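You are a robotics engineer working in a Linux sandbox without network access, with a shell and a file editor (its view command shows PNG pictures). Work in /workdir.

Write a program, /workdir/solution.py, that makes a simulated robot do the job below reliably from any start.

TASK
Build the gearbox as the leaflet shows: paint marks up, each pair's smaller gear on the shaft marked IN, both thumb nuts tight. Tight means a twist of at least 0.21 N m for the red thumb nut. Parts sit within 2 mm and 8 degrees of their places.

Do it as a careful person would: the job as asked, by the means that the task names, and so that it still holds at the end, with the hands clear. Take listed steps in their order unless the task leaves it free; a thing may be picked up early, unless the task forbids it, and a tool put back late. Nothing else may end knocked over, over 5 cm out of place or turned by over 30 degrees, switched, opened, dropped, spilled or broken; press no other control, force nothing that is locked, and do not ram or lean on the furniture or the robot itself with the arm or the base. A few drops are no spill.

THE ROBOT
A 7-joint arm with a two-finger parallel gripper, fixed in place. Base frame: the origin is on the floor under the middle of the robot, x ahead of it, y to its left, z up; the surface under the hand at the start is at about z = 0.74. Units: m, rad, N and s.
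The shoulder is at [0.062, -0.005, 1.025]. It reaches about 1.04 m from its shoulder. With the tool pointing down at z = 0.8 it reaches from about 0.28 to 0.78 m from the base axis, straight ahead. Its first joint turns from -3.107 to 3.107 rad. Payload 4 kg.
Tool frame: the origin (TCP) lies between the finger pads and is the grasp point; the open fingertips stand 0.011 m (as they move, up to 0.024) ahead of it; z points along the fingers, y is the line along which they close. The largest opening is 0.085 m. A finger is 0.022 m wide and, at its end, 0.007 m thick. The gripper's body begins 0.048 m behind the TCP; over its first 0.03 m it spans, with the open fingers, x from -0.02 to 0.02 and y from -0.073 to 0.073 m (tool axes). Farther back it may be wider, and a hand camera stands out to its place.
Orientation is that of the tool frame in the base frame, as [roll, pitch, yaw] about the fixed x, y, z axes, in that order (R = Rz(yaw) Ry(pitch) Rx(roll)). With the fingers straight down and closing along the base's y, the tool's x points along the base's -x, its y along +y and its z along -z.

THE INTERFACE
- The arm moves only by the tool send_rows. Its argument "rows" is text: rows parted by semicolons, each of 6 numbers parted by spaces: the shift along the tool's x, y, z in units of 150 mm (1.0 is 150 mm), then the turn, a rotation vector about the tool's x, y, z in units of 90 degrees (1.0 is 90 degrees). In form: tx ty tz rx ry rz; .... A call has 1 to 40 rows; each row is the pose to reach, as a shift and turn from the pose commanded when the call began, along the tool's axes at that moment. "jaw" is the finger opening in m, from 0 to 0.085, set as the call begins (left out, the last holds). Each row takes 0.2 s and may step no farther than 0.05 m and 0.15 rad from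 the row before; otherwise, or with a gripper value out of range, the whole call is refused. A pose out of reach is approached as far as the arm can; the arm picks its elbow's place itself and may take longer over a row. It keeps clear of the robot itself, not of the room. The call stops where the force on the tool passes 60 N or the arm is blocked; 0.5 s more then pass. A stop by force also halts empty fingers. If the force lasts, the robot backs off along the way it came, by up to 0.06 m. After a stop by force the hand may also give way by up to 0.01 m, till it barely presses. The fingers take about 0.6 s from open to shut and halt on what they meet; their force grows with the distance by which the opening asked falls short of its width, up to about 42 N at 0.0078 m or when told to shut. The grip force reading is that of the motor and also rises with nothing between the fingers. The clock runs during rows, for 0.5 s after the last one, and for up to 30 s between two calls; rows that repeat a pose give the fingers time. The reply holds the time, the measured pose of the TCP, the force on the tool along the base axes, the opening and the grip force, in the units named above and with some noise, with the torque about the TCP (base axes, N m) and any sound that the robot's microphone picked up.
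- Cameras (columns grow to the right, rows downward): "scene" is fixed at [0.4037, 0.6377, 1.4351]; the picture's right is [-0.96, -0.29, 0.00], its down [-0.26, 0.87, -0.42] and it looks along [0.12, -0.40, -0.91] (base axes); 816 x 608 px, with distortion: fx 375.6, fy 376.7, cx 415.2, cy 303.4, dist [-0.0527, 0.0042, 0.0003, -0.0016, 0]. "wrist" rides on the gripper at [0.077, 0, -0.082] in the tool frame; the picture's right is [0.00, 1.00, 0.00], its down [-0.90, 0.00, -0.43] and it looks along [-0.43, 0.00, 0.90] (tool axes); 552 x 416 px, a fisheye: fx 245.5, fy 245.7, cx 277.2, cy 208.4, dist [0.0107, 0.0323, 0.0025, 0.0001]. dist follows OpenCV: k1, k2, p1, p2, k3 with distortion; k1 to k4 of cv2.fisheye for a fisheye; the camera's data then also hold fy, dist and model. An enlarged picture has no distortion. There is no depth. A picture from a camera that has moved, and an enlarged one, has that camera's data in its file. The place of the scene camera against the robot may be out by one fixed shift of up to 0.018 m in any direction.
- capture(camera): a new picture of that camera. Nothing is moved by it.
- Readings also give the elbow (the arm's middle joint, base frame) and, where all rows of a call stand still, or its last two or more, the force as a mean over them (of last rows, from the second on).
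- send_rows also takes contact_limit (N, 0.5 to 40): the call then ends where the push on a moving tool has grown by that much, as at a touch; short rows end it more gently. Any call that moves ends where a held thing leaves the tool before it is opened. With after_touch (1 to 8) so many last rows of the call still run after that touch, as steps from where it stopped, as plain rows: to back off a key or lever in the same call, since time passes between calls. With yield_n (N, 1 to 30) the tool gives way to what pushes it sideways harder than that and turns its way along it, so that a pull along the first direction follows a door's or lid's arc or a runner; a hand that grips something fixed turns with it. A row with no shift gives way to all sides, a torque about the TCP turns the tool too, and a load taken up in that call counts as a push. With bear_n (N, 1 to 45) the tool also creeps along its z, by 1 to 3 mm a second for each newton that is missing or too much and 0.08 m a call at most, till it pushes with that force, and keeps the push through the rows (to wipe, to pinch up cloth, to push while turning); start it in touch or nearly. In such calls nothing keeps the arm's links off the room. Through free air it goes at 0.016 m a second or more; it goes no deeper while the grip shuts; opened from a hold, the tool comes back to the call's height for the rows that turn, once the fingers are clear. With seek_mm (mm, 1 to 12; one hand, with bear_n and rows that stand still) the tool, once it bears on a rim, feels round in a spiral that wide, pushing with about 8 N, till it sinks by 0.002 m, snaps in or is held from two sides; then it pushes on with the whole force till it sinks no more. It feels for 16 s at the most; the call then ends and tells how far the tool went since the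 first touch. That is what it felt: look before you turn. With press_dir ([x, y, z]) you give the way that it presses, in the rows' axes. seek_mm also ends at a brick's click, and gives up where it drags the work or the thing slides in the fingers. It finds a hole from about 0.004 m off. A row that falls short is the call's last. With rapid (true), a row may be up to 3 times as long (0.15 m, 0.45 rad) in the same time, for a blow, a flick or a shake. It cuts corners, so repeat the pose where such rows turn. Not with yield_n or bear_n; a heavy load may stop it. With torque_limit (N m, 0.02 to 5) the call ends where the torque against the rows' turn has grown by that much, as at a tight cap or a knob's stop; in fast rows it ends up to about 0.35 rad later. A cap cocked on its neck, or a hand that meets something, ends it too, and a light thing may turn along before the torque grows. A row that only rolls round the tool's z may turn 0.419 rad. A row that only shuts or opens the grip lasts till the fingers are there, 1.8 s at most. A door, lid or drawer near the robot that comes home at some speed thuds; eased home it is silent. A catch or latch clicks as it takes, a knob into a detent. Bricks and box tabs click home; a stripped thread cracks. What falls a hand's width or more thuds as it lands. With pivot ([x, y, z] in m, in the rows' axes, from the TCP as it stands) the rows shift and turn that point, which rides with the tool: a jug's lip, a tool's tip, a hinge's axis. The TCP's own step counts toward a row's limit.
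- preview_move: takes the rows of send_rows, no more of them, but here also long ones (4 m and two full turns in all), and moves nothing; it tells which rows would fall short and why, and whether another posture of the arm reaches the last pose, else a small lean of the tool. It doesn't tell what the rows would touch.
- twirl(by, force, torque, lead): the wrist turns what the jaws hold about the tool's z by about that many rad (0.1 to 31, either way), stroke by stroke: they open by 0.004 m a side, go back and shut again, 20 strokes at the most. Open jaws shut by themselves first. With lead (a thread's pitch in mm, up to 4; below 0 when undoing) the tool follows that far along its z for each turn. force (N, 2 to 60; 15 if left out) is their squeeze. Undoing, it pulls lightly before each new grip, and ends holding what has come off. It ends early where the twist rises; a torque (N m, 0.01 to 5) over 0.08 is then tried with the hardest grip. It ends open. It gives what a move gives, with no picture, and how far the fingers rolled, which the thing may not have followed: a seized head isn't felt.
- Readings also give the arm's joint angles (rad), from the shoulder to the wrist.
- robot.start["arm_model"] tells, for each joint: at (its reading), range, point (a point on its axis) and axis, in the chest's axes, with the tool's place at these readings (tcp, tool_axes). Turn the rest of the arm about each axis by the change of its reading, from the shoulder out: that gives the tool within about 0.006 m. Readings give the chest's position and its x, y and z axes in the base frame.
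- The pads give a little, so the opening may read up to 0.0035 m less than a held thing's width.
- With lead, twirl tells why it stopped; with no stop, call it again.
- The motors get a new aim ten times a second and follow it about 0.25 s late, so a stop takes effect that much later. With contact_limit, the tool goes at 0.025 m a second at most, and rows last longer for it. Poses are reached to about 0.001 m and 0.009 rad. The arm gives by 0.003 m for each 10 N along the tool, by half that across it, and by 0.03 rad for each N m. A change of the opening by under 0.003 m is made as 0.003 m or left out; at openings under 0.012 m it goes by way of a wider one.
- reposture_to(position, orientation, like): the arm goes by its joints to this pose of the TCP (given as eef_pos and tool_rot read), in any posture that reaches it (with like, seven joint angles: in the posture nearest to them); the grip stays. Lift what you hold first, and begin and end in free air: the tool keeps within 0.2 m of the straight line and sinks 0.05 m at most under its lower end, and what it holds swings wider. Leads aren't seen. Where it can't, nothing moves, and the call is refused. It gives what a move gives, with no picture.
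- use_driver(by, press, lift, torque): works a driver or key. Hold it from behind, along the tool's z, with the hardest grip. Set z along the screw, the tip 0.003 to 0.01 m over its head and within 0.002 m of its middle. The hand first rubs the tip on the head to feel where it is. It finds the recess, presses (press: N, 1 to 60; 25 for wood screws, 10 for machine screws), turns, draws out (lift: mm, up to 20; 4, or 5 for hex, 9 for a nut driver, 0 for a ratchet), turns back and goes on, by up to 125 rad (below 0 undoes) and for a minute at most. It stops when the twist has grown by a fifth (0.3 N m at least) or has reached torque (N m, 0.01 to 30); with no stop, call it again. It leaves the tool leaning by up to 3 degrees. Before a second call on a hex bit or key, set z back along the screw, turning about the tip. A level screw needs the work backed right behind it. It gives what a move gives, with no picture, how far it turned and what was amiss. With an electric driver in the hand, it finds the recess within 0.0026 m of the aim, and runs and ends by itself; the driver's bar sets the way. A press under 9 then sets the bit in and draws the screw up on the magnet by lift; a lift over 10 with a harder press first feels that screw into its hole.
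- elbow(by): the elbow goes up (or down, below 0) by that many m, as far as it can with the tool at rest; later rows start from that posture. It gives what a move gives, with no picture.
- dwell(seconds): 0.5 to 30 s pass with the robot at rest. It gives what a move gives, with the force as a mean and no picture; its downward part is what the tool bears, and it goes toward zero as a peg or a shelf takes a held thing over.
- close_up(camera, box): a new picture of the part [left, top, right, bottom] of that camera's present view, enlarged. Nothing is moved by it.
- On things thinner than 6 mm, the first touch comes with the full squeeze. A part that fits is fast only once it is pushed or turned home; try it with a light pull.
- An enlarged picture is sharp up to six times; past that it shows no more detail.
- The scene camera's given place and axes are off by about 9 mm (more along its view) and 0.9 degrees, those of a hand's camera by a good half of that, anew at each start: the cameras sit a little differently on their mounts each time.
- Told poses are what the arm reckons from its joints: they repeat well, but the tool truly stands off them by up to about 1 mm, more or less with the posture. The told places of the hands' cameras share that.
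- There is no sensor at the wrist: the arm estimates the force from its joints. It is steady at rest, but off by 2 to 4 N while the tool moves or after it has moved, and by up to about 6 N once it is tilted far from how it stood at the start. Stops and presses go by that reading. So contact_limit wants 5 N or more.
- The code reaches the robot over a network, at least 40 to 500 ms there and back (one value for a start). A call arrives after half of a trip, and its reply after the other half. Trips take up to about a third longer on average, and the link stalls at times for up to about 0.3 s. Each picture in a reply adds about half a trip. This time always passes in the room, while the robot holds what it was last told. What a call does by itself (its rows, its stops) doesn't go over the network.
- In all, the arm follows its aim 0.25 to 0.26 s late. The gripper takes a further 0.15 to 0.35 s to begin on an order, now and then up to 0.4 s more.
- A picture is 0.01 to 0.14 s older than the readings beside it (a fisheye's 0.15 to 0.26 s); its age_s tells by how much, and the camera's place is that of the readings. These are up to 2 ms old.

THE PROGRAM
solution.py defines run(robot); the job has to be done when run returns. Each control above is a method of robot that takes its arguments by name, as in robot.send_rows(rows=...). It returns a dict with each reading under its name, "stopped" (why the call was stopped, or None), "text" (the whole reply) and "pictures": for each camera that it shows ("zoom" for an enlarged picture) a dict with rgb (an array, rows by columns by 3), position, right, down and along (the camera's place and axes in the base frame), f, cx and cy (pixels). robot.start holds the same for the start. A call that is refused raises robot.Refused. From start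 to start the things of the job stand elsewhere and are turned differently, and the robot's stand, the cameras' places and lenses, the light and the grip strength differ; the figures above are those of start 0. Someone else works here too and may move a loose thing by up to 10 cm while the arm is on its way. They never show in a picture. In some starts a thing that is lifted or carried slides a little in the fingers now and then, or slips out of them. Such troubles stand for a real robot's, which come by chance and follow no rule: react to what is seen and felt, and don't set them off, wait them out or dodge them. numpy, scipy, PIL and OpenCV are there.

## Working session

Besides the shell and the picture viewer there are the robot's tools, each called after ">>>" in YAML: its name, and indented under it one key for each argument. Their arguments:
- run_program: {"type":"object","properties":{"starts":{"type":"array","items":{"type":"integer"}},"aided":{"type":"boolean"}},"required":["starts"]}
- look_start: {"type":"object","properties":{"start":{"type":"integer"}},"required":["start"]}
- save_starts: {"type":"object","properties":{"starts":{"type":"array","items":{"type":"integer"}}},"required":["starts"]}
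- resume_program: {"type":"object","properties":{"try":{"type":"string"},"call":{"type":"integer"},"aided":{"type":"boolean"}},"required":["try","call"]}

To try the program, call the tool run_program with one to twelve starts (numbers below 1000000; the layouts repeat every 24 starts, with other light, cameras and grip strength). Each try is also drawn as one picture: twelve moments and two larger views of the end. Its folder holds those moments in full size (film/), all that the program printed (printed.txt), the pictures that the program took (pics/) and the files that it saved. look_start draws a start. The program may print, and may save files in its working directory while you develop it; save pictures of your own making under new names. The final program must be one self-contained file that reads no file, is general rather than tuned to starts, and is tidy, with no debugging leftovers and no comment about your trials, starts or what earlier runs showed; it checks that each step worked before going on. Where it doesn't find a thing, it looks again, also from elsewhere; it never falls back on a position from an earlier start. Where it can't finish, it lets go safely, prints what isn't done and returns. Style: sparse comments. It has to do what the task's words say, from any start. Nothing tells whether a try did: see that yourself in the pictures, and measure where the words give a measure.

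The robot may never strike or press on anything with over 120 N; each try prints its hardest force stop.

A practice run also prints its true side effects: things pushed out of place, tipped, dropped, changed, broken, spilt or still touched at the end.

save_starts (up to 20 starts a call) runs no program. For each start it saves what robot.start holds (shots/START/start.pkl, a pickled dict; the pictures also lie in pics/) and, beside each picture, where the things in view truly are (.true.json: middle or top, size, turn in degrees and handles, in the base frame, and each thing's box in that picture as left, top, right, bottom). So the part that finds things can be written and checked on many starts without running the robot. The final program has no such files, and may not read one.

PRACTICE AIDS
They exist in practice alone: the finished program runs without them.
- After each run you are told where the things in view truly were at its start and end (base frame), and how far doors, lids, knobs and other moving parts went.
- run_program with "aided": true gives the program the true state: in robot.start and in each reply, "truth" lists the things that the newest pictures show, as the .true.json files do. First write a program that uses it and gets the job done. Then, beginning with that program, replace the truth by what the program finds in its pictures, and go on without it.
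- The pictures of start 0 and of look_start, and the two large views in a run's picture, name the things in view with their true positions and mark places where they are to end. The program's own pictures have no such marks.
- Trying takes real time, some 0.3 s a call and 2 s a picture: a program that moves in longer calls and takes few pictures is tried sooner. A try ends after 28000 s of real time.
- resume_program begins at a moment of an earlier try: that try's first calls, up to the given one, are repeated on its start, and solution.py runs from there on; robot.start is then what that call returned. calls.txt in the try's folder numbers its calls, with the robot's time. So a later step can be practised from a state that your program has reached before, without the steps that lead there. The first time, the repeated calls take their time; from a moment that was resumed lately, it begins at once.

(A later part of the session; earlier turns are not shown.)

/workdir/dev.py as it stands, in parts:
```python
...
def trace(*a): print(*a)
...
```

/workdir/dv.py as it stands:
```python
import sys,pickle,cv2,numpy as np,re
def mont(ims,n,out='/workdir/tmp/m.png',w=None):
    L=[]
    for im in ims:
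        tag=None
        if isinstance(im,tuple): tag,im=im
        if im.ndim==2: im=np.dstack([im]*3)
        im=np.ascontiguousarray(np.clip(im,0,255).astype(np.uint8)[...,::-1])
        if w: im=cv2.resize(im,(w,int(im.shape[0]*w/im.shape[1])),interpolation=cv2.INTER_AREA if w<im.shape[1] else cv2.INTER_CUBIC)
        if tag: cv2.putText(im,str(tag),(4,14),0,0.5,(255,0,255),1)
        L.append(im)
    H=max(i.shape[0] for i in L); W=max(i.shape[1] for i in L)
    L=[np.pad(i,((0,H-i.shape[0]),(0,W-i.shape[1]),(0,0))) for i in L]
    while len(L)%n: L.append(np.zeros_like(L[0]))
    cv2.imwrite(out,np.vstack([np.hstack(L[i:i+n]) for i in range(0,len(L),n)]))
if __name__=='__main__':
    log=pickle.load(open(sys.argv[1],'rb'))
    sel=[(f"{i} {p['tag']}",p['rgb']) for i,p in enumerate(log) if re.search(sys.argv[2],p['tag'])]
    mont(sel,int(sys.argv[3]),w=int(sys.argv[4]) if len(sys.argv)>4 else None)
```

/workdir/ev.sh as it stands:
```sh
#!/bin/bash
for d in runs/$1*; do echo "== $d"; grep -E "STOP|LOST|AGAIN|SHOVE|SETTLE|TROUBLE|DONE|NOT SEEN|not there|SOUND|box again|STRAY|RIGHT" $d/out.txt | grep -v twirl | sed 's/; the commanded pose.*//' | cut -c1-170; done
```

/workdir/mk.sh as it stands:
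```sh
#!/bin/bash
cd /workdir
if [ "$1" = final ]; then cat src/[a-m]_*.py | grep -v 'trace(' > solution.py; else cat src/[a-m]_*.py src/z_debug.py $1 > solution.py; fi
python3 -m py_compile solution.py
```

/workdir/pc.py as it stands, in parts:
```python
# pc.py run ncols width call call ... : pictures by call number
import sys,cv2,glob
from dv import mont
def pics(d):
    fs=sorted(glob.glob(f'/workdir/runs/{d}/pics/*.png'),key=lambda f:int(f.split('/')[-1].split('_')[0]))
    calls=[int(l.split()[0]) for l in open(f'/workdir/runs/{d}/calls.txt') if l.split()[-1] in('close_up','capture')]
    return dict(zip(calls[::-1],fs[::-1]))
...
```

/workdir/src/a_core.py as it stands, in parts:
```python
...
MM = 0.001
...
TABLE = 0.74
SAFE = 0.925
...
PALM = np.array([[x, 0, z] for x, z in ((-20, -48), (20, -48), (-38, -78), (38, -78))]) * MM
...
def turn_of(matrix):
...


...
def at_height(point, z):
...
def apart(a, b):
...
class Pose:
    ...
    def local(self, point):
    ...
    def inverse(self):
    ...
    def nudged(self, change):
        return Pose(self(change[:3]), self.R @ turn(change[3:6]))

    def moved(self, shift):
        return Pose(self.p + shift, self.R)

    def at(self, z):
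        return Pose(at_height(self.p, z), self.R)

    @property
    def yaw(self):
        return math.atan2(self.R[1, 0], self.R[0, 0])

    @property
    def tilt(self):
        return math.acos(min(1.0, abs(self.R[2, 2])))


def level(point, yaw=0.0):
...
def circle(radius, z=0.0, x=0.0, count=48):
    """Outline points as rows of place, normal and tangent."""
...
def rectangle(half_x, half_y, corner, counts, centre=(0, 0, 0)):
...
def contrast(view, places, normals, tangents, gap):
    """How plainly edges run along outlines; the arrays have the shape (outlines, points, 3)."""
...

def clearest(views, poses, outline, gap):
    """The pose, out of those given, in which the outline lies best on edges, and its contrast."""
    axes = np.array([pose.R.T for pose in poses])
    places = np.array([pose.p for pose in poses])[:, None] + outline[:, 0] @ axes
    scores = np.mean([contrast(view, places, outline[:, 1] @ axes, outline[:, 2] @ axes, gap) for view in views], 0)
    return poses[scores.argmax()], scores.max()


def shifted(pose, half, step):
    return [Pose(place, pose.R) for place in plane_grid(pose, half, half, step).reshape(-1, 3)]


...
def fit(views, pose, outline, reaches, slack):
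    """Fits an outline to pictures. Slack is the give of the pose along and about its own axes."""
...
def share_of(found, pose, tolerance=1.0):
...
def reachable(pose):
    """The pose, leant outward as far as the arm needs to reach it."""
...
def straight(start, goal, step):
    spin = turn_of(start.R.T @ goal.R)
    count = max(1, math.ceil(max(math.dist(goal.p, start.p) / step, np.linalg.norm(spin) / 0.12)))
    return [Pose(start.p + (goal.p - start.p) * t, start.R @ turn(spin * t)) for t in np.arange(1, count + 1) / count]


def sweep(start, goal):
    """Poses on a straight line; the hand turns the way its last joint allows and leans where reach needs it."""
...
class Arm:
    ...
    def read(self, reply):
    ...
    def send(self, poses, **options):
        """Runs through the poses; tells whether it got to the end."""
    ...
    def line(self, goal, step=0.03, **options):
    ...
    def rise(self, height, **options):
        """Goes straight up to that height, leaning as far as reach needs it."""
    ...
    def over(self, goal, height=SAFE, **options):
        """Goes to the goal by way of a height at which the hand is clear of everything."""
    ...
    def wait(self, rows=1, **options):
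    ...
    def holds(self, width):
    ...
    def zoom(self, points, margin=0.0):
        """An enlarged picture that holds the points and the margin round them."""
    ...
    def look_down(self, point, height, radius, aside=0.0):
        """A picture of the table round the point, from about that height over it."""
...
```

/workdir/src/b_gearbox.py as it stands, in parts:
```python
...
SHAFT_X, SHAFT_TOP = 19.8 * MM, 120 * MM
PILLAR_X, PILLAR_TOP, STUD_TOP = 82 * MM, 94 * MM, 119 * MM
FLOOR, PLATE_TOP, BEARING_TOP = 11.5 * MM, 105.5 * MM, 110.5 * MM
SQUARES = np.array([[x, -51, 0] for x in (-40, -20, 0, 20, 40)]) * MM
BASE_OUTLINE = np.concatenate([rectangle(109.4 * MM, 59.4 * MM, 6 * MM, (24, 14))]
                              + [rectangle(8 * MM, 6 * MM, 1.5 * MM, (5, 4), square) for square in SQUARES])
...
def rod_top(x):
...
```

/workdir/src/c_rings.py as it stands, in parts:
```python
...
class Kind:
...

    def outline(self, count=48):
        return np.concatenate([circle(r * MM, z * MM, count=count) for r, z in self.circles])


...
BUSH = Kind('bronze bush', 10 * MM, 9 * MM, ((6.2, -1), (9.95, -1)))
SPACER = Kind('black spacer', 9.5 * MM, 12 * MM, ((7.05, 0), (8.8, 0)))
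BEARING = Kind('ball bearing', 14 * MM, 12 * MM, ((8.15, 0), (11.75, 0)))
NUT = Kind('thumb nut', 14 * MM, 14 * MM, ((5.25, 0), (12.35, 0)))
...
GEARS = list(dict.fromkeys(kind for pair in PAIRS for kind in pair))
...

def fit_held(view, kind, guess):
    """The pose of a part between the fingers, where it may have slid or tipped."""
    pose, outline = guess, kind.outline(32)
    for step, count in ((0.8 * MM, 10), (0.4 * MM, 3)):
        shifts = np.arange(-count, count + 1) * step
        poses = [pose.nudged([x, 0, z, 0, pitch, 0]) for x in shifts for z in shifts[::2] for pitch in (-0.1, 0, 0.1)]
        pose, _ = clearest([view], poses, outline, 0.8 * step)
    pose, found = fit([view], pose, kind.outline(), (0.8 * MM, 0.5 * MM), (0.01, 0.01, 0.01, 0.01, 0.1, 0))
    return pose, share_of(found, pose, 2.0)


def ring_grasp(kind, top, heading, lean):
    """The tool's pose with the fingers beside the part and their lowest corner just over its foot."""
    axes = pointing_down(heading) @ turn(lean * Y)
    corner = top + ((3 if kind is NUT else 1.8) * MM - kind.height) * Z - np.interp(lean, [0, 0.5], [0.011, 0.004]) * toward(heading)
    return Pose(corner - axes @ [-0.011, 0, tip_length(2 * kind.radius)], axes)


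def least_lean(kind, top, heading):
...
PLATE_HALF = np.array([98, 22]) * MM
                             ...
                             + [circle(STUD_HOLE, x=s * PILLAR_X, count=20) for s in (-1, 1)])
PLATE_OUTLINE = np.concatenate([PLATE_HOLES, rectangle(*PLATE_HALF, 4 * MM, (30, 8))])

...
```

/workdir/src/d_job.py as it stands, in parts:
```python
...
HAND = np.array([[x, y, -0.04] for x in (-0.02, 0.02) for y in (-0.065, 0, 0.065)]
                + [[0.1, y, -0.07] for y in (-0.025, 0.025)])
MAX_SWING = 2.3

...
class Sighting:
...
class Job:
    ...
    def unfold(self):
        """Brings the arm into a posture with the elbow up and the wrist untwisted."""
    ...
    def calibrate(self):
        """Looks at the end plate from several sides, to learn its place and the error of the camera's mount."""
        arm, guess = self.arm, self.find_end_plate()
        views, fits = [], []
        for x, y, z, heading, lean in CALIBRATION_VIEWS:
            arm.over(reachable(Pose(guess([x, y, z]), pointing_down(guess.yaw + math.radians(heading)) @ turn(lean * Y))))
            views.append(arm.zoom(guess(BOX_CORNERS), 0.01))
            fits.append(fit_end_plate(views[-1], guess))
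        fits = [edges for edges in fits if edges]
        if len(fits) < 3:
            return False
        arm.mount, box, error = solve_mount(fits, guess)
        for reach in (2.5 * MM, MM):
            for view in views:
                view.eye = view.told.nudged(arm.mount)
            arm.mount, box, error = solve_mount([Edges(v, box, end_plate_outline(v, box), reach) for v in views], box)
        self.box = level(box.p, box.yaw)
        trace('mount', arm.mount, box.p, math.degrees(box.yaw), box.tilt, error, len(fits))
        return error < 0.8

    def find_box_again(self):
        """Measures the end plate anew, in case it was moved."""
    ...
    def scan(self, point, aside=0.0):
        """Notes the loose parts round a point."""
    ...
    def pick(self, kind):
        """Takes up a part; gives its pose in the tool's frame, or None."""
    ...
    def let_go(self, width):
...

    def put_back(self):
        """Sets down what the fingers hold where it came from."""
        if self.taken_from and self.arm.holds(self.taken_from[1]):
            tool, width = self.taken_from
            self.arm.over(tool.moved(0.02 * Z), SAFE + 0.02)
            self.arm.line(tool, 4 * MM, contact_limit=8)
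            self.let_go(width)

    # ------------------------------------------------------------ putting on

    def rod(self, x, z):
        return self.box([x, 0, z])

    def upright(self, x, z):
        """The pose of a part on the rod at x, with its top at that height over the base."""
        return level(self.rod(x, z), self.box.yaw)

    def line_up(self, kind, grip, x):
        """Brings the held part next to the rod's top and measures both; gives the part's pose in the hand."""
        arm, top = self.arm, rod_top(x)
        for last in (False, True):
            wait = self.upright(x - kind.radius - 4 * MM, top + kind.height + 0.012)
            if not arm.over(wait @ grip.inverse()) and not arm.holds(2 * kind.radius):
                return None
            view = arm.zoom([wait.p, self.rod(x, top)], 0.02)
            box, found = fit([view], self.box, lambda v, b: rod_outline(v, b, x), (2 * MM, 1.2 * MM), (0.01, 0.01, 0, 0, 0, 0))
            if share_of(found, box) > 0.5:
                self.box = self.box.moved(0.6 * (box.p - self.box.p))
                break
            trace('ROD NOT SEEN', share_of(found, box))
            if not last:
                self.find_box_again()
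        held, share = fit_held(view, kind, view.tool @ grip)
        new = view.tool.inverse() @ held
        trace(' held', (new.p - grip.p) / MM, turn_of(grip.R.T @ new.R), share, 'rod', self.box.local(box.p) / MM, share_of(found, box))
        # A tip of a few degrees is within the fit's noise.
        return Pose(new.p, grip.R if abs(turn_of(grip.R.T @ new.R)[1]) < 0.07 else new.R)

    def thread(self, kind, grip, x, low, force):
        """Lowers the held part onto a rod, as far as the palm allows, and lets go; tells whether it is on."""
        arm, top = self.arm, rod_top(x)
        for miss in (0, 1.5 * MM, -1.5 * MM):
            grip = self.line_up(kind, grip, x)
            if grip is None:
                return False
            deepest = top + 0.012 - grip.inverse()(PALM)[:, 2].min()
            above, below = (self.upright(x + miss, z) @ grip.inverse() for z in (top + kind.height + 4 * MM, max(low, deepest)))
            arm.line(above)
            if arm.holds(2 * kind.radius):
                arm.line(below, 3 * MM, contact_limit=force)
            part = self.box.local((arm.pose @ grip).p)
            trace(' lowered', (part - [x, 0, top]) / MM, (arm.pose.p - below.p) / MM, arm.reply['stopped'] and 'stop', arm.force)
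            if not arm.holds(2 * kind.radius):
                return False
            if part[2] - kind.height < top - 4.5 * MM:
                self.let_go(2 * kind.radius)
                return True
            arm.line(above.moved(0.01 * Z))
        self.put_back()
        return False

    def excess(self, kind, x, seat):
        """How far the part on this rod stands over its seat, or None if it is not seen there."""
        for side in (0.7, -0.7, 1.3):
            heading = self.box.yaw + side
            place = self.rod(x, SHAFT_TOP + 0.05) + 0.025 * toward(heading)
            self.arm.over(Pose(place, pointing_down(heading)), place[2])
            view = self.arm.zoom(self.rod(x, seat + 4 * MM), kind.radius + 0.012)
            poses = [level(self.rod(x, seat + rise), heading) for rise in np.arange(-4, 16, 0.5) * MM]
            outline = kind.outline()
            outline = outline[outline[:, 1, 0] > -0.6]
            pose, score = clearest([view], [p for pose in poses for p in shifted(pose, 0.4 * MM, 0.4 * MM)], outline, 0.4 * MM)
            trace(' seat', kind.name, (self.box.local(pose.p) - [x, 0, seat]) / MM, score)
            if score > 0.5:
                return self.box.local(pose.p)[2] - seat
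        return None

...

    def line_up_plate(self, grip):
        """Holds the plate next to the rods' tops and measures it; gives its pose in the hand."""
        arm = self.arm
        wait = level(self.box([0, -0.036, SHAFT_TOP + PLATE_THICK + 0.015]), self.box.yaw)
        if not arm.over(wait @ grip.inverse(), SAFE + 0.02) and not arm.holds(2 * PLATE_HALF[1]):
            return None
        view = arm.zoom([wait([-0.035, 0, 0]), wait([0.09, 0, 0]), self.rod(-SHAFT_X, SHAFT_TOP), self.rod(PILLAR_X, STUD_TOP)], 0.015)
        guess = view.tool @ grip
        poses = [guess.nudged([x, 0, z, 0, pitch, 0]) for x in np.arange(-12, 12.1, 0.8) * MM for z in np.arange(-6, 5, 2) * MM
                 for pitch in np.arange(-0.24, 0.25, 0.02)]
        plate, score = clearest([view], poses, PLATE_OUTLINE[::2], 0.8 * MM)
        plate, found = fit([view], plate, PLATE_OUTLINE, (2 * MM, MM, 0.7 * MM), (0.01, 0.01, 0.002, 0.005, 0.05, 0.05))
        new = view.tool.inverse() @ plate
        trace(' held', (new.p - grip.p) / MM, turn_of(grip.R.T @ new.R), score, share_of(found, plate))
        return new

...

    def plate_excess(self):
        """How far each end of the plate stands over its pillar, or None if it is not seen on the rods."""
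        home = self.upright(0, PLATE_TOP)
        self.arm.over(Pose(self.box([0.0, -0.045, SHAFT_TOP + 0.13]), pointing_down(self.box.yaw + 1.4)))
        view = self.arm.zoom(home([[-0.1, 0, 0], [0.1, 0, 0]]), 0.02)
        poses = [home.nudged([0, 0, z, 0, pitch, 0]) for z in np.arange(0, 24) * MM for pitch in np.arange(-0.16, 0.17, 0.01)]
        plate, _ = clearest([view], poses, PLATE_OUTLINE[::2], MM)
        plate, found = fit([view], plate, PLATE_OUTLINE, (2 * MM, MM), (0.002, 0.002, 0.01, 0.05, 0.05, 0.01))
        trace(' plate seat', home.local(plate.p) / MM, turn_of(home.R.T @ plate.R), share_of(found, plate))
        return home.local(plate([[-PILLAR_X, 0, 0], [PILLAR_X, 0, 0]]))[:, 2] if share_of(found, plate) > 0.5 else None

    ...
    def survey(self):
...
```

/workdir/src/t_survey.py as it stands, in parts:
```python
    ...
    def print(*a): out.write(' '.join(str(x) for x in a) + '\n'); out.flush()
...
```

```bash
cd /workdir; grep -h -A12 "LOST" runs/018_start28/out.txt | cut -c1-160; grep -h -A9 "grasp black" runs/018_start25/out.txt | cut -c1-170; grep -h "held" runs/018*/out.txt | awk '{print}' | python3 -c "
import sys,re
for l in sys.stdin:
    if 'STOP' in l: continue
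    v=[float(x) for x in re.findall(r'-?\d+\.?\d*(?:e-?\d+)?',l.split('held')[1])]
    if max(abs(v[0]),abs(v[2]))>2.5 or abs(v[4])>.06 or v[6]<.6: print(l[:130])
"; python3 pc.py 4 420 018_start26 78 80 82 018_start30 216 218 222 018_start25 240 242 244 255 258 275
```

```text
[245] LOST white gear [0.5161 0.438  0.8834] 0.0064
[248] AGAIN white gear
[264] grasp white gear [0.5139 0.4349 0.754 ] 0.3126 75 0 0.0522
[266]  fit [0.5136 0.4346 0.7518] [ 0.0982 -0.1071 -0.0032] 0.4271
[268]  down [ 0.1537 -0.0944  0.396 ] None [-0.2  1.1  1.4]
[269]  shut 0.0428 20.3 [-0.5 -0.5  3.9]
[271]  held [-1.   0.  -2.7] [-0.0043  0.0127  0.0002] 0.9062 rod [ 0.0314 -0.026   0.    ] 0.8036
[273]  lowered [ -1.1  -0.1 -38.6] [-0.8541  0.663  -1.1166] None [-2.2  2.4 -1.2]
[276]  seat white gear [-0. -0. -1.] 0.8113
[304] grasp white gear [0.274  0.3362 0.754 ] 0.2491 -40 0 0.0522
[306]  fit [0.2741 0.3361 0.753 ] [-0.0049  0.0059  0.    ] 0.7292
[308]  down [-0.0221 -0.027   0.0058] None [ 0.1 -0.1  0. ]
[309]  shut 0.0428 20.9 [ 0.  -0.1  0.1]
[229] grasp black spacer [ 0.7694 -0.0337  0.754 ] 0.2494 -20 0.02 0.028
[231]  fit [ 0.7692 -0.0337  0.7567] [ 0.0149 -0.0288  0.    ] 0.7292
[233]  down [-0.2093 -0.5431 -0.8116] None [ 0.1 -1.   1. ]
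[234]  shut 0.0177 41.8 [ 0.2 -0.1  1. ]
[236]  held [-3.8 -0.2  5.2] [ 0.0025  0.0578 -0.0001] 0.6979 rod [ 0.0334 -0.1253  0.    ] 0.8036
[238]  lowered [ 0.3 -0.1  6.4] [ 0.1 -0.3 31.9] stop [ 1.3 -2.5 -1.5]
[241]  seat black spacer [ 0.  0. -4.] 0.3784
[243]  seat black spacer [ 0.  -0.6 -3.5] 0.4737
[245]  seat black spacer [-0.3  0.5 -4. ] 0.247
[247] grasp black spacer [ 0.6759 -0.0107  0.754 ] 0.07695 0 0 0.028
[249]  fit [ 0.6758 -0.0109  0.7565] [-0.0198 -0.0007  0.    ] 0.7083
[251]  down [-0.1229  0.3559 -0.4996] None [1.8 0.1 0.9]
[252]  shut 0.0187 41.9 [ 0.4 -1.2 -0.1]
[254]  held [ 1.3739  0.054  -0.9022] [-0.0114 -0.0484 -0.0002] 0.6875 rod [ 0.1685 -0.1229  0.    ] 0.8393
[256]  lowered [  0.6   0.2 -18. ] [ 0.6 -0.3  7.5] None [-0.8 -0.9  9.5]
[259]  seat black spacer [0.0482 0.5636 1.5   ] 0.6155
[263] plate [0.8562 0.1286 0.7659] [-0.0021  0.1276  0.0001] 43.89 0.7873 0.9107
[263] plate grasp 0.8524 0 0.5 -1.11e-16
[265]  refit [0.8555 0.1288 0.7634] 0.7449
[236]  held [-3.8 -0.2  5.2] [ 0.0025  0.0578 -0.0001] 0.6979 rod [ 0.0334 -0.1253  0.    ] 0.8036

[188]  held [-2.8  0.2  3.7] [ 0.005   0.0854 -0.0002] 0.6875 rod [ 0.043  -0.0149  0.    ] 0.7679

[271]  held [-1.   0.  -2.7] [-0.0043  0.0127  0.0002] 0.9062 rod [ 0.0314 -0.026   0.    ] 0.8036

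[406]  held [-0.0793  0.0501 -0.0982] [-0.0007  0.0739  0.    ] 0.6771 rod [-0.3356 -0.2062  0.    ] 0.4286
```

View /workdir/tmp/m.png

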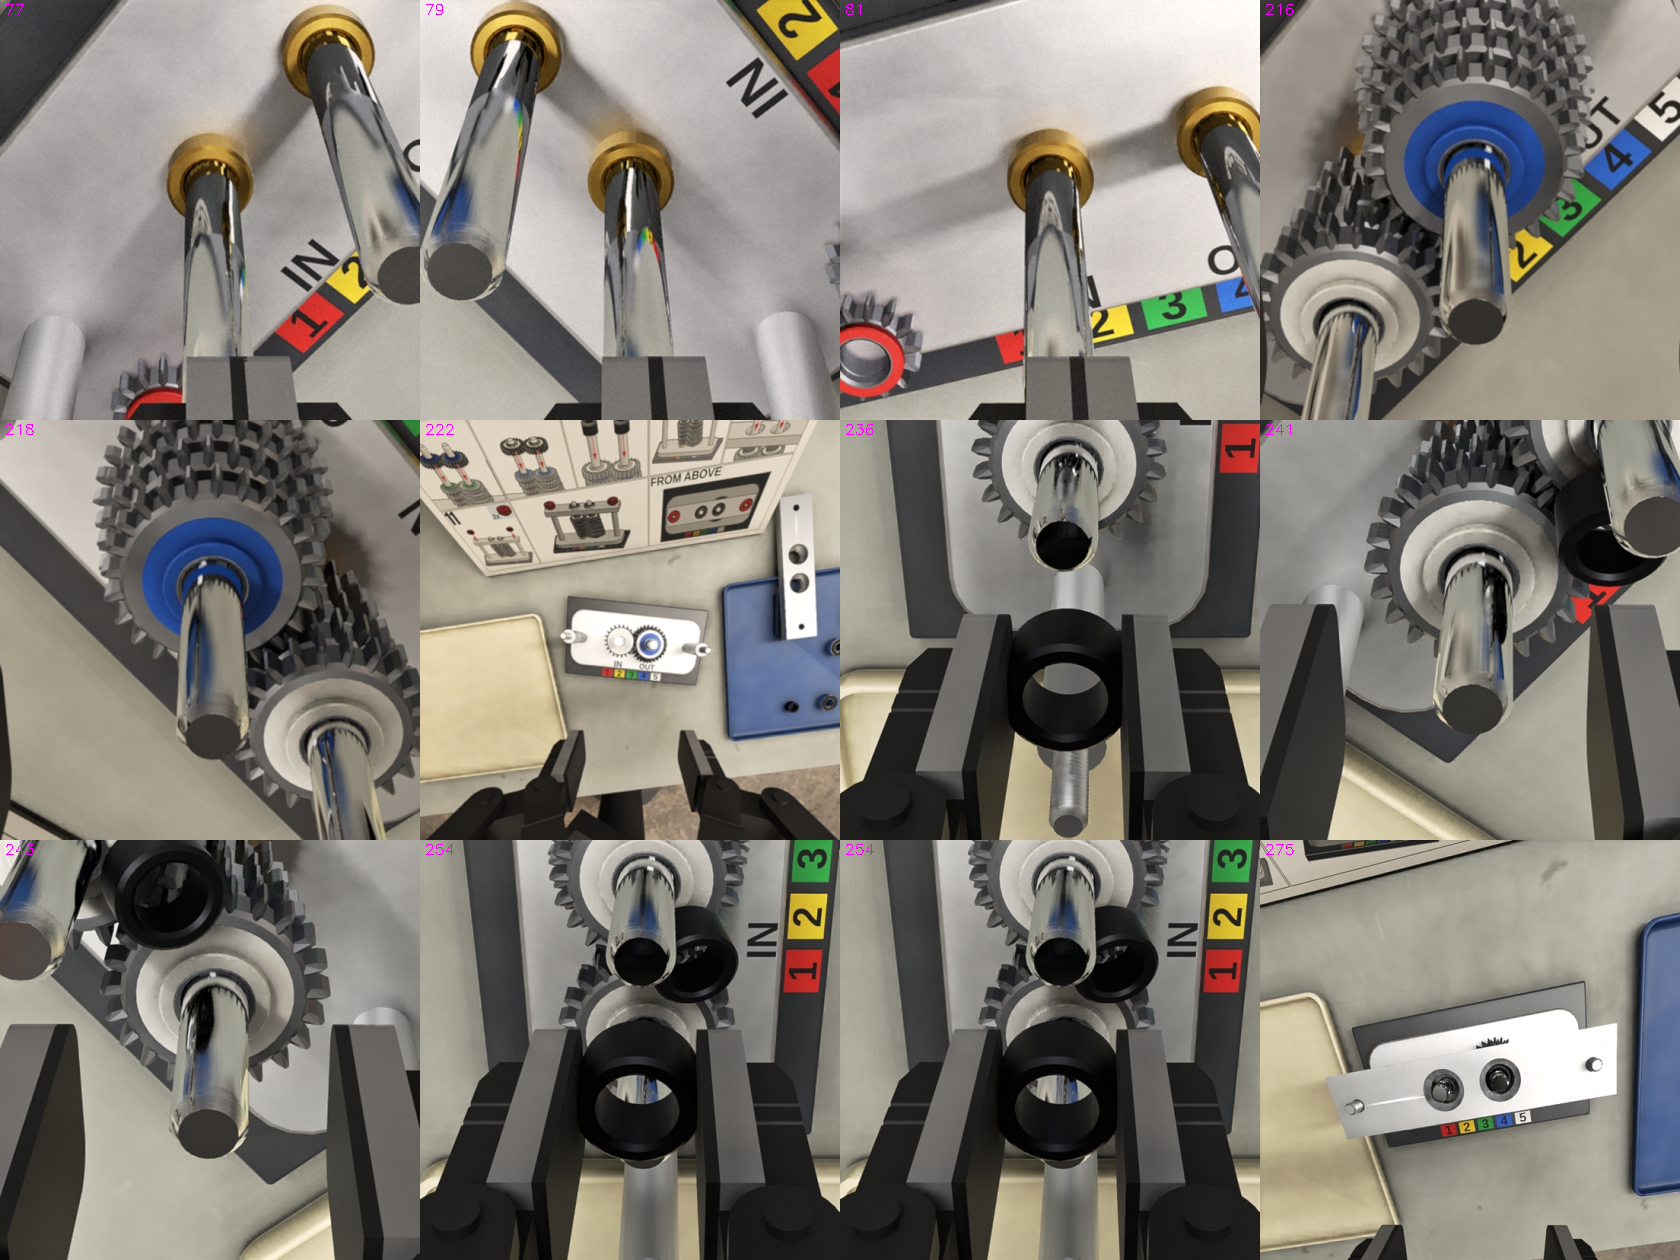

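```bash
cd /workdir; cat > ed.py <<'E'
def sub(f,a,b,cnt=1):
    s=open(f).read(); assert s.count(a)>=1,(f,a); open(f,'w').write(s.replace(a,b) if cnt==0 else s.replace(a,b,cnt))
def between(f,a,b,new):
    s=open(f).read(); i=s.index(a); j=s.index(b,i) if b else len(s); open(f,'w').write(s[:i]+new+s[j:])
A='src/a_core.py'; B='src/b_gearbox.py'; C='src/c_rings.py'; D='src/d_job.py'
E
python3 - <<'E'
from ed import *
between(A,"def clearest(views","def shifted(",'''def clearest(views, poses, outline, gap, doubts=0.0):
    """The pose, out of those given, in which the outline lies best on edges, and its contrast."""
    axes = np.array([pose.R.T for pose in poses])
    places = np.array([pose.p for pose in poses])[:, None] + outline[:, 0] @ axes
    scores = np.mean([contrast(view, places, outline[:, 1] @ axes, outline[:, 2] @ axes, gap) for view in views], 0)
    best = (scores - doubts).argmax()
    return poses[best], scores[best]


''')
between(C,"def fit_held(view","def ring_grasp(",'''def fit_held(view, kind, guess):
    """The pose of a part between the fingers, where it may have slid or tipped."""
    pose, outline = guess, kind.outline(32)
    for step, count, tips in ((0.8 * MM, 10, 3), (0.4 * MM, 3, 1)):
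        shifts = np.arange(-count, count + 1) * step
        poses = [pose.nudged([x, 0, z, 0, 0.1 * tip, 0]) for x in shifts for z in shifts[::2] for tip in range(-tips, tips + 1)]
        doubts = [20 * math.dist(p.p, guess.p) + 0.3 * math.dist(p.R[:, 2], guess.R[:, 2]) for p in poses]
        pose, _ = clearest([view], poses, outline, 0.8 * step, np.array(doubts))
    pose, found = fit([view], pose, kind.outline(), (0.8 * MM, 0.5 * MM), (0.01, 0.01, 0.01, 0.01, 0.1, 0))
    # One picture tells distance and a slight tip poorly, so these count only as far as the part has plainly moved.
    sight = (pose.p - view.eye.p) / math.dist(pose.p, view.eye.p)
    along = (pose.p - guess.p) @ sight
    trust = np.interp(math.dist(pose.p - along * sight, guess.p), [1.5 * MM, 3.5 * MM], [0.25, 0.8])
    tipped = math.dist(pose.R[:, 2], guess.R[:, 2]) > 0.1
    return Pose(pose.p - (1 - trust) * along * sight, pose.R if tipped else guess.R), share_of(found, pose, 2.0)


''')
sub(C,"    def outline(self, count=48):",'''    @property
    def hull(self):
        return circle(self.radius, -self.height - 2 * MM, count=8)[:, 0]

    def outline(self, count=48):''')
sub(C,"PLATE_OUTLINE = ","PLATE_HULL = np.array([[x, y, -14] for x in np.linspace(-98, 98, 7) for y in (-22, 22)]) * MM\nPLATE_OUTLINE = ")
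between(D,"HAND = ","MAX_SWING",'''HAND = np.array([[x, y, -45] for x in (-20, 20) for y in (-70, -35, 0, 35, 70)]
                + [[x, y, -65] for x in (60, 100) for y in (-25, 25)] + [[-38, 0, -78]]) * MM
FRONT = -0.11
''')
between(D,"    def put_back(self):","    # ------------------------------------------------------------ putting on",'''    def put_back(self):
        """Sets down what the fingers hold where it came from."""
        if self.taken_from and self.arm.holds(self.taken_from[1]):
            tool, width = self.taken_from
            self.arm.over(tool.moved(0.02 * Z), SAFE + 0.02)
            self.arm.line(tool, 4 * MM, contact_limit=8)
            self.let_go(width)

    # ------------------------------------------------------------ carrying

    def terrain(self, points):
        """For each point, a height above which it is clear of what stands on the table."""
        x, y, _ = self.box.local(points).T
        zones = [(0.027, True),
                 (0.033, (abs(x) < 0.125) & (abs(y) < 0.075)),
                 (0.141, (abs(x) < 0.12) & (abs(y) < 0.042)),
                 (np.minimum((y - 0.14) / 0.55, 0.29), abs(x) < 0.32)]
        if self.plate[0]:
            zones.append((0.047, (np.abs(self.plate[0].local(points)[:, :2]) < PLATE_HALF + 0.02).all(1)))
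        return TABLE + np.max([np.broadcast_to(height * inside, x.shape) for height, inside in zones], 0)

    def hover(self, pose, body):
        """The height at which the hand, in this pose otherwise, is just clear."""
        return pose.p[2] + (self.terrain(pose(body)) - pose(body)[:, 2]).max()

    def carry(self, goal, load, width):
        """Takes the load to the goal low over the table, so that it cannot fall far; tells whether it is still held."""
        arm, body = self.arm, np.concatenate([HAND, load])
        start, end = (pose.at(TABLE + 0.05) for pose in (arm.aim, goal))
        x = self.box.local(start.p)[0]
        corners = [at_height(self.box([place, FRONT - 0.01, 0]), start.p[2]) for place in (x, math.copysign(0.21, x))]
        routes = []
        for way in [[start, end]] + [[start, reachable(Pose(p, R)), end] for p in corners for R in (start.R, end.R)]:
            poses = [start] + [pose for a, b in zip(way, way[1:]) for pose in sweep(a, b)]
            heights = maximum_filter([self.hover(pose, body) for pose in poses], 3)
            routes.append(((heights - TABLE - 0.03).sum(), [reachable(pose.at(z)) for pose, z in zip(poses, heights)]))
        route = [arm.aim] + min(routes, key=lambda item: item[0])[1] + [goal]
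        trace(' route', np.round((np.array([pose.p[2] for pose in route]) - TABLE) / MM).astype(int).tolist())
        rows = [pose for a, b in zip(route, route[1:]) for pose in straight(a, b, 0.045)]
        if not arm.send(rows + [goal]):
            arm.wait(2)
        return arm.holds(width)

    def bring(self, x, load, grip, width):
        """Brings a held thing before the rod at x and makes sure that the end plate still stands there."""
        for last in (False, True):
            tool = level(self.box([x, FRONT, 0]), self.box.yaw) @ grip.inverse()
            if not self.carry(tool.at(self.hover(tool, np.concatenate([HAND, load]))), load, width):
                return False
            view = self.arm.zoom(self.box(SQUARES), 0.02)
            _, score = clearest([view], shifted(self.box, 1.5 * MM, 0.5 * MM), SQUARES_OUTLINE, MM)
            trace(' squares', score)
            if score > -0.2 or last:
                return True
            self.find_box_again()

''')
between(D,"    def line_up(self, kind, grip, x):","    def excess(",'''    def thread(self, kind, grip, x, low, force):
        """Lowers the held part onto a rod, as far as the palm allows, and lets go; tells whether it is on."""
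        arm, top, width = self.arm, rod_top(x), 2 * kind.radius
        if not self.bring(x, grip(kind.hull), grip, width):
            return False
        for miss in np.array([0, 0, 2, -2, 4, -4]) * MM:
            view = arm.zoom((arm.pose @ grip).p, kind.radius + 8 * MM)
            held, share = fit_held(view, kind, view.tool @ grip)
            trace(' held', ((view.tool.inverse() @ held).p - grip.p) / MM, turn_of(grip.R.T @ view.tool.R.T @ held.R), share)
            grip = view.tool.inverse() @ held if share > 0.4 else grip
            deepest = top + 0.012 - grip.inverse()(PALM)[:, 2].min()
            above, below = (self.upright(x + miss, z) @ grip.inverse() for z in (top + kind.height + 4 * MM, max(low, deepest)))
            if self.carry(above, grip(kind.hull), width):
                arm.line(below, 3 * MM, contact_limit=force)
            part = self.box.local((arm.pose @ grip).p)
            trace(' lowered', (part - [x, 0, top]) / MM, (arm.pose.p - below.p) / MM, arm.reply['stopped'] and 'stop', arm.force)
            if not arm.holds(width):
                return False
            if top - part[2] + kind.height > (4.5 if kind is NUT else 11) * MM:
                self.let_go(width)
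                return True
            arm.line(above.moved(5 * MM * Z))
        self.put_back()
        return False

''')
between(D,"    def line_up_plate(self, grip):","    def plate_excess(",'''    def plate_in_hand(self, grip):
        view = self.arm.zoom((self.arm.pose @ grip)([[-0.035, 0, 0], [0.1, 0, 0]]), 0.025)
        guess = view.tool @ grip
        poses = [guess.nudged([x, 0, z, 0, pitch, 0]) for x in np.arange(-12, 12.1, 0.8) * MM for z in np.arange(-6, 5, 2) * MM
                 for pitch in np.arange(-0.24, 0.25, 0.02)]
        plate, score = clearest([view], poses, PLATE_OUTLINE[::2], 0.8 * MM)
        plate, found = fit([view], plate, PLATE_OUTLINE, (2 * MM, MM, 0.7 * MM), (0.01, 0.01, 0.002, 0.005, 0.05, 0.05))
        new = view.tool.inverse() @ plate
        trace(' held', (new.p - grip.p) / MM, turn_of(grip.R.T @ new.R), score, share_of(found, plate))
        return new if share_of(found, plate) > 0.35 else grip

    def fit_plate(self, grip):
        """Lowers the held plate over the rods onto the pillars and lets go; tells whether it is there."""
        arm, width = self.arm, 2 * PLATE_HALF[1]
        if not self.bring(0, grip(PLATE_HULL), grip, width):
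            return False
        for miss in np.array([0, 0, 1.5, -1.5]) * MM:
            grip = self.plate_in_hand(grip)
            home = self.upright(miss, PLATE_TOP)
            above = home.moved((SHAFT_TOP - PILLAR_TOP + 4 * MM) * Z) @ grip.inverse()
            if self.carry(above, grip(PLATE_HULL), width):
                arm.line(home.moved(-2 * MM * Z) @ grip.inverse(), 3 * MM, contact_limit=12)
            trace(' lowered', home.local((arm.pose @ grip).p) / MM, turn_of(home.R.T @ (arm.pose @ grip).R), arm.reply['stopped'] and 'stop', arm.force)
            if not arm.holds(width):
                return False
            if home.local((arm.pose @ grip).p)[2] < 6 * MM:
                self.let_go(width)
                return True
            arm.line(above.moved(5 * MM * Z), 0.01)
        self.put_back()
        return False

''')
between(B,"BASE_OUTLINE = ","BOX_CORNERS",'''SQUARES_OUTLINE = np.concatenate([rectangle(8 * MM, 6 * MM, 1.5 * MM, (5, 4), square) for square in SQUARES])
BASE_OUTLINE = np.concatenate([rectangle(109.4 * MM, 59.4 * MM, 6 * MM, (24, 14)), SQUARES_OUTLINE])
''')
sub(A,"np.linalg.norm(spin) / 0.12)))","np.linalg.norm(spin) / 0.141)))")
E
cat > src/t_slip.py <<'E'

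def _run(robot):
    job = Job(robot); arm = job.arm
    job.unfold(); job.calibrate(); job.survey()
    def truth(p):
        view = arm.look_down(p, 0.3, 0.1)
        r = robot.capture(camera='wrist')
        return [(t['name'], t['centre'], t['tilt']) for t in r.get('truth', []) if apart(t['centre'], p) < 0.12]
    kinds = [BUSH, SPACER, NUT, BEARING] + GEARS
    for n in range(39):
        kind = kinds[n % len(kinds)]
        try: grip = job.pick(kind)
        except Trouble: kinds.remove(kind); continue
        if not grip: continue
        t0 = arm.reply['time']; tool, width = job.taken_from; load = grip(kind.hull)
        ok = job.bring(-SHAFT_X if n % 2 else SHAFT_X, load, grip, width)
        if ok:
            view = arm.zoom((arm.pose @ grip).p, kind.radius + 8 * MM)
            held, share = fit_held(view, kind, view.tool @ grip)
            trace(' held', ((view.tool.inverse() @ held).p - grip.p) / MM, turn_of(grip.R.T @ view.tool.R.T @ held.R), share, arm.reply['time'] - t0)
            ok = job.carry(tool.moved(0.01 * Z), load, width)
        if ok:
            arm.line(tool.moved(MM * Z)); job.let_go(width)
            job.sightings.append(Sighting(kind, (tool @ grip).p, 0.7, Z, True))
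        else:
            p = arm.pose.p
            trace('LOST', kind.name, p, arm.reply['time'] - t0)
            arm.rise(SAFE, jaw=0.085)
            trace('LOST truth', [t for t in truth(p) if kind.name.split()[-1] in t[0]])
            job.scan(p)
E
./mk.sh src/t_slip.py
```

```text
(no output)
```

>>> run_program:
  starts: [28,30]
  aided: true

```text
start 28: the program ran to its end; ended at 1034 s after 581 calls; force stops 0; side effects: none; picture: runs/019_start28/film.png
truly, at the start (base frame, m): gearbox end plate middle [0.613, 0.303, 0.806], turned -47.0 degrees; bronze bush middle [0.668, 0.067, 0.748], turned -45.0 degrees; bronze bush middle [0.787, 0.014, 0.748], turned -154.0 degrees; small red marked gear middle [0.347, 0.37, 0.75], turned -151.0 degrees; large red marked gear middle [0.502, 0.611, 0.746], turned -84.0 degrees; small yellow marked gear middle [0.206, 0.409, 0.746], turned -123.0 degrees; large yellow marked gear middle [0.445, 0.403, 0.75], turned -45.0 degrees; small green marked gear middle [0.396, 0.34, 0.75], turned -45.0 degrees; large green marked gear middle [0.318, 0.53, 0.75], turned -45.0 degrees; small blue marked gear middle [0.286, 0.419, 0.75], turned -90.0 degrees; large blue marked gear middle [0.418, 0.55, 0.75], turned 87.0 degrees; white marked gear middle [0.274, 0.336, 0.746], turned -71.0 degrees; white marked gear middle [0.517, 0.438, 0.75], turned -134.0 degrees; black spacer middle [0.711, 0.025, 0.75], turned -45.0 degrees; black spacer middle [0.783, 0.086, 0.75], turned 89.0 degrees; bearing plate middle [0.841, 0.113, 0.758], turned -45.0 degrees
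truly, at the end (base frame, m): gearbox end plate middle [0.613, 0.303, 0.806], turned -47.0 degrees; bronze bush middle [0.667, 0.067, 0.748], turned -62.0 degrees; bronze bush middle [0.787, 0.014, 0.748], turned -154.0 degrees; small red marked gear middle [0.352, 0.365, 0.75], turned -156.0 degrees; large red marked gear middle [0.502, 0.611, 0.746], turned -85.0 degrees; small yellow marked gear middle [0.344, 0.339, 0.756], turned 173.0 degrees; large yellow marked gear middle [0.436, 0.4, 0.75], turned -59.0 degrees; small green marked gear middle [0.396, 0.34, 0.75], turned -47.0 degrees; large green marked gear middle [0.379, 0.392, 0.75], turned -149.0 degrees; small blue marked gear middle [0.289, 0.419, 0.75], turned -90.0 degrees; large blue marked gear middle [0.521, 0.233, 0.746], turned -68.0 degrees; white marked gear middle [0.274, 0.335, 0.746], turned -71.0 degrees; white marked gear middle [0.517, 0.439, 0.75], turned -134.0 degrees; black spacer middle [0.711, 0.025, 0.75], turned -45.0 degrees; black spacer middle [0.782, 0.086, 0.75], turned 99.0 degrees; bearing plate middle [0.841, 0.113, 0.758], turned -45.0 degrees

start 30: the program ran to its end; ended at 935 s after 550 calls; force stops 0; side effects: none; picture: runs/019_start30/film.png
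truly, at the start (base frame, m): gearbox end plate middle [0.527, 0.342, 0.806], turned -59.0 degrees; bronze bush middle [0.562, 0.103, 0.748], turned -45.0 degrees; bronze bush middle [0.771, 0.047, 0.748], turned 37.0 degrees; small red marked gear middle [0.156, 0.384, 0.746], turned 135.0 degrees; large red marked gear middle [0.378, 0.637, 0.746], turned -53.0 degrees; small yellow marked gear middle [0.09, 0.46, 0.746], turned -137.0 degrees; large yellow marked gear middle [0.339, 0.439, 0.75], turned -45.0 degrees; small green marked gear middle [0.29, 0.375, 0.75], turned -45.0 degrees; large green marked gear middle [0.143, 0.523, 0.75], turned -77.0 degrees; small blue marked gear middle [0.225, 0.419, 0.75], turned -49.0 degrees; large blue marked gear middle [0.283, 0.589, 0.75], turned 87.0 degrees; white marked gear middle [0.276, 0.502, 0.75], turned -45.0 degrees; white marked gear middle [0.397, 0.497, 0.75], turned -45.0 degrees; black spacer middle [0.605, 0.061, 0.75], turned -45.0 degrees; black spacer middle [0.884, -0.006, 0.746], turned -94.0 degrees; bearing plate middle [0.752, 0.215, 0.76], turned -136.0 degrees
truly, at the end (base frame, m): gearbox end plate middle [0.527, 0.342, 0.806], turned -59.0 degrees; bronze bush middle [0.563, 0.103, 0.748], turned -41.0 degrees; bronze bush middle [0.771, 0.048, 0.748], turned 36.0 degrees; small red marked gear middle [0.156, 0.384, 0.746], turned 135.0 degrees; large red marked gear middle [0.378, 0.636, 0.746], turned -57.0 degrees; small yellow marked gear middle [0.092, 0.459, 0.746], turned -139.0 degrees; large yellow marked gear middle [0.417, 0.297, 0.746], turned -164.0 degrees; small green marked gear middle [0.291, 0.375, 0.75], turned -46.0 degrees; large green marked gear middle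 [0.145, 0.523, 0.75], turned -78.0 degrees; small blue marked gear middle [0.426, 0.268, 0.753], turned -159.0 degrees; large blue marked gear middle [0.258, 0.635, 0.75], turned 86.0 degrees; white marked gear middle [0.276, 0.502, 0.75], turned -45.0 degrees; white marked gear middle [0.367, 0.482, 0.75], turned -100.0 degrees; black spacer middle [0.605, 0.06, 0.75], turned -32.0 degrees; black spacer middle [0.884, -0.006, 0.746], turned -94.0 degrees; bearing plate middle [0.752, 0.215, 0.76], turned -136.0 degrees
```

```bash
cd /workdir; ./ev.sh 019; grep -h route runs/019_start28/out.txt | head -26 | awk 'NR%2==1' | cut -c1-150; grep -h "squares" runs/019_start*/out.txt | awk '{print $3}' | sort -n | awk 'NR%8==1' | tr '\n' ' '; grep -h "held" runs/019*/out.txt | python3 -c "
import sys,re,numpy as np
V=[]
for l in sys.stdin:
    if 'STOP' in l: continue
    v=[float(x) for x in re.findall(r'-?\d+\.?\d*(?:e-?\d+)?',l.split('held')[1])];V.append(v)
    if max(abs(v[0]),abs(v[2]))>2 or abs(v[4])>.06 or v[6]<.6: print(l[:130].strip())
print(np.mean(V,0).round(2),np.std(V,0).round(2))
"
```

```text
== runs/019_start28
[141] STOP send_rows stopped in row 21: the held thing left the tool
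[142] LOST large yellow gear [0.4396 0.3996 0.8189] 12.1
[146] LOST truth [('small red marked gear', [0.348, 0.37, 0.75], 0), ('large yellow marked gear', [0.434, 0.4, 0.75], 0), ('small green marked gear', [0.396, 0.34, 0.75],
[215] not there bronze bush [0.7888 0.0142 0.751 ]
[271] STOP send_rows stopped in row 17: the held thing left the tool
[272] LOST small red gear [0.3484 0.3707 0.7811] 9.6
[276] LOST truth [('small red marked gear', [0.352, 0.366, 0.75], 0), ('large yellow marked gear', [0.434, 0.4, 0.75], 0), ('small green marked gear', [0.396, 0.34, 0.75]
[299] STOP send_rows stopped in row 11: the held thing left the tool
[300] LOST small yellow gear [0.3731 0.3212 0.7944] 3.8
[304] LOST truth [('small red marked gear', [0.352, 0.366, 0.75], 0), ('small yellow marked gear', [0.344, 0.339, 0.756], 27), ('large yellow marked gear', [0.434, 0.4, 0
[366] STOP send_rows stopped in row 9: the held thing left the tool
[367] LOST large blue gear [0.3998 0.4571 0.7937] 3.5
[371] LOST truth [('small red marked gear', [0.352, 0.366, 0.75], 0), ('large yellow marked gear', [0.435, 0.4, 0.75], 0), ('small green marked gear', [0.396, 0.34, 0.75]
[388] not there bronze bush [0.6685 0.0675 0.7547]
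[434] not there thumb nut [ 0.7973 -0.061   0.756 ]
[444] STOP send_rows stopped in row 16: the held thing left the tool
[445] LOST thumb nut [0.5442 0.2156 0.8403] 4.8
[449] LOST truth []
[533] STOP send_rows stopped in row 11: the held thing left the tool
[534] LOST large green gear [0.3712 0.4047 0.7907] 10.3
[538] LOST truth [('small red marked gear', [0.351, 0.365, 0.75], 0), ('small yellow marked gear', [0.344, 0.339, 0.756], 27), ('large yellow marked gear', [0.436, 0.4, 0
[561] STOP send_rows stopped in row 26: the held thing left the tool
[562] LOST large blue gear [0.5193 0.2429 0.8357] 6.9
[566] LOST truth [('gearbox end plate', [0.613, 0.303, 0.806], 0), ('large blue marked gear', [0.521, 0.233, 0.746], 0)]
== runs/019_start30
[114] STOP send_rows stopped in row 5: the held thing left the tool
[115] LOST large red gear [0.3668 0.6063 0.7907] 2.9
[119] LOST truth [('large red marked gear', [0.377, 0.638, 0.746], 0), ('large blue marked gear', [0.283, 0.589, 0.75], 0), ('white marked gear', [0.397, 0.497, 0.75], 0)
[142] STOP send_rows stopped in row 27: the held thing left the tool
[143] LOST large yellow gear [0.4231 0.302  0.8363] 7
[147] LOST truth [('gearbox end plate', [0.527, 0.342, 0.806], 0), ('large yellow marked gear', [0.418, 0.296, 0.746], 0)]
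[200] STOP send_rows stopped in row 11: the held thing left the tool
[201] LOST white gear [0.3602 0.4799 0.7941] 3.7
[205] LOST truth [('white marked gear', [0.276, 0.502, 0.75], 0), ('white marked gear', [0.367, 0.482, 0.75], 0)]
[517] STOP send_rows stopped in row 5: the held thing left the tool
[518] LOST small blue gear [0.4162 0.2873 0.7944] 7.5
[522] LOST truth [('large yellow marked gear', [0.417, 0.297, 0.746], 0), ('small blue marked gear', [0.426, 0.268, 0.753], 22)]
[46]  route [31, 55, 55, 55, 55, 55, 55, 55, 55, 55, 55, 96, 96, 96, 96]
[59]  route [31, 55, 55, 55, 55, 55, 55, 55, 55, 55, 98, 98, 98, 98]
[72]  route [32, 56, 56, 56, 56, 56, 56, 56, 56, 96, 96, 96, 96]
[85]  route [28, 57, 57, 57, 57, 57, 57, 57, 57, 57, 57, 57, 57, 57, 57, 110, 111, 111, 111]
[98]  route [30, 54, 54, 54, 54, 76, 76, 76, 76, 76, 54, 54, 96, 96, 96, 96]
[111]  route [23, 52, 53, 53, 53, 53, 54, 54, 54, 54, 54, 54, 54, 53, 53, 53, 53, 52, 51, 51, 51, 100, 100, 100, 100]
[124]  route [26, 54, 54, 54, 54, 54, 54, 54, 54, 54, 54, 54, 54, 54, 54, 54, 54, 96, 96, 96]
[137]  route [27, 96, 96, 51, 76, 76, 76, 76, 76, 76, 76, 51, 51, 51, 51, 51, 51, 96, 96, 96]
[155]  route [29, 54, 54, 54, 54, 54, 54, 54, 54, 54, 54, 54, 54, 54, 54, 54, 54, 54, 54, 54, 96, 96, 96, 96]
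[168]  route [27, 51, 51, 51, 51, 51, 51, 51, 51, 51, 51, 51, 51, 51, 51, 51, 51, 51, 51, 51, 96, 96, 96, 96]
[181]  route [29, 53, 53, 53, 53, 53, 53, 53, 53, 53, 53, 53, 53, 96, 96, 96, 96]
[194]  route [28, 52, 52, 52, 52, 52, 52, 52, 52, 52, 52, 52, 52, 52, 52, 52, 52, 52, 52, 52, 52, 52, 96, 96, 96, 96]
[207]  route [25, 53, 53, 53, 53, 53, 53, 53, 53, 53, 96, 96, 96]
0.5513 0.7259 0.8341 0.9331 0.9729 0.9827 0.9839 0.9847 0.9857 [-0.14  0.13  0.15  0.    0.    0.    0.75  4.81] [0.31 0.1  0.43 0.   0.   0.   0.07 1.01]
```

```bash
cd /workdir
python3 pc.py 4 420 019_start28 303 369 447 451 019_start30 520 524 145 019_start28 565
```

```text
(no output)
```

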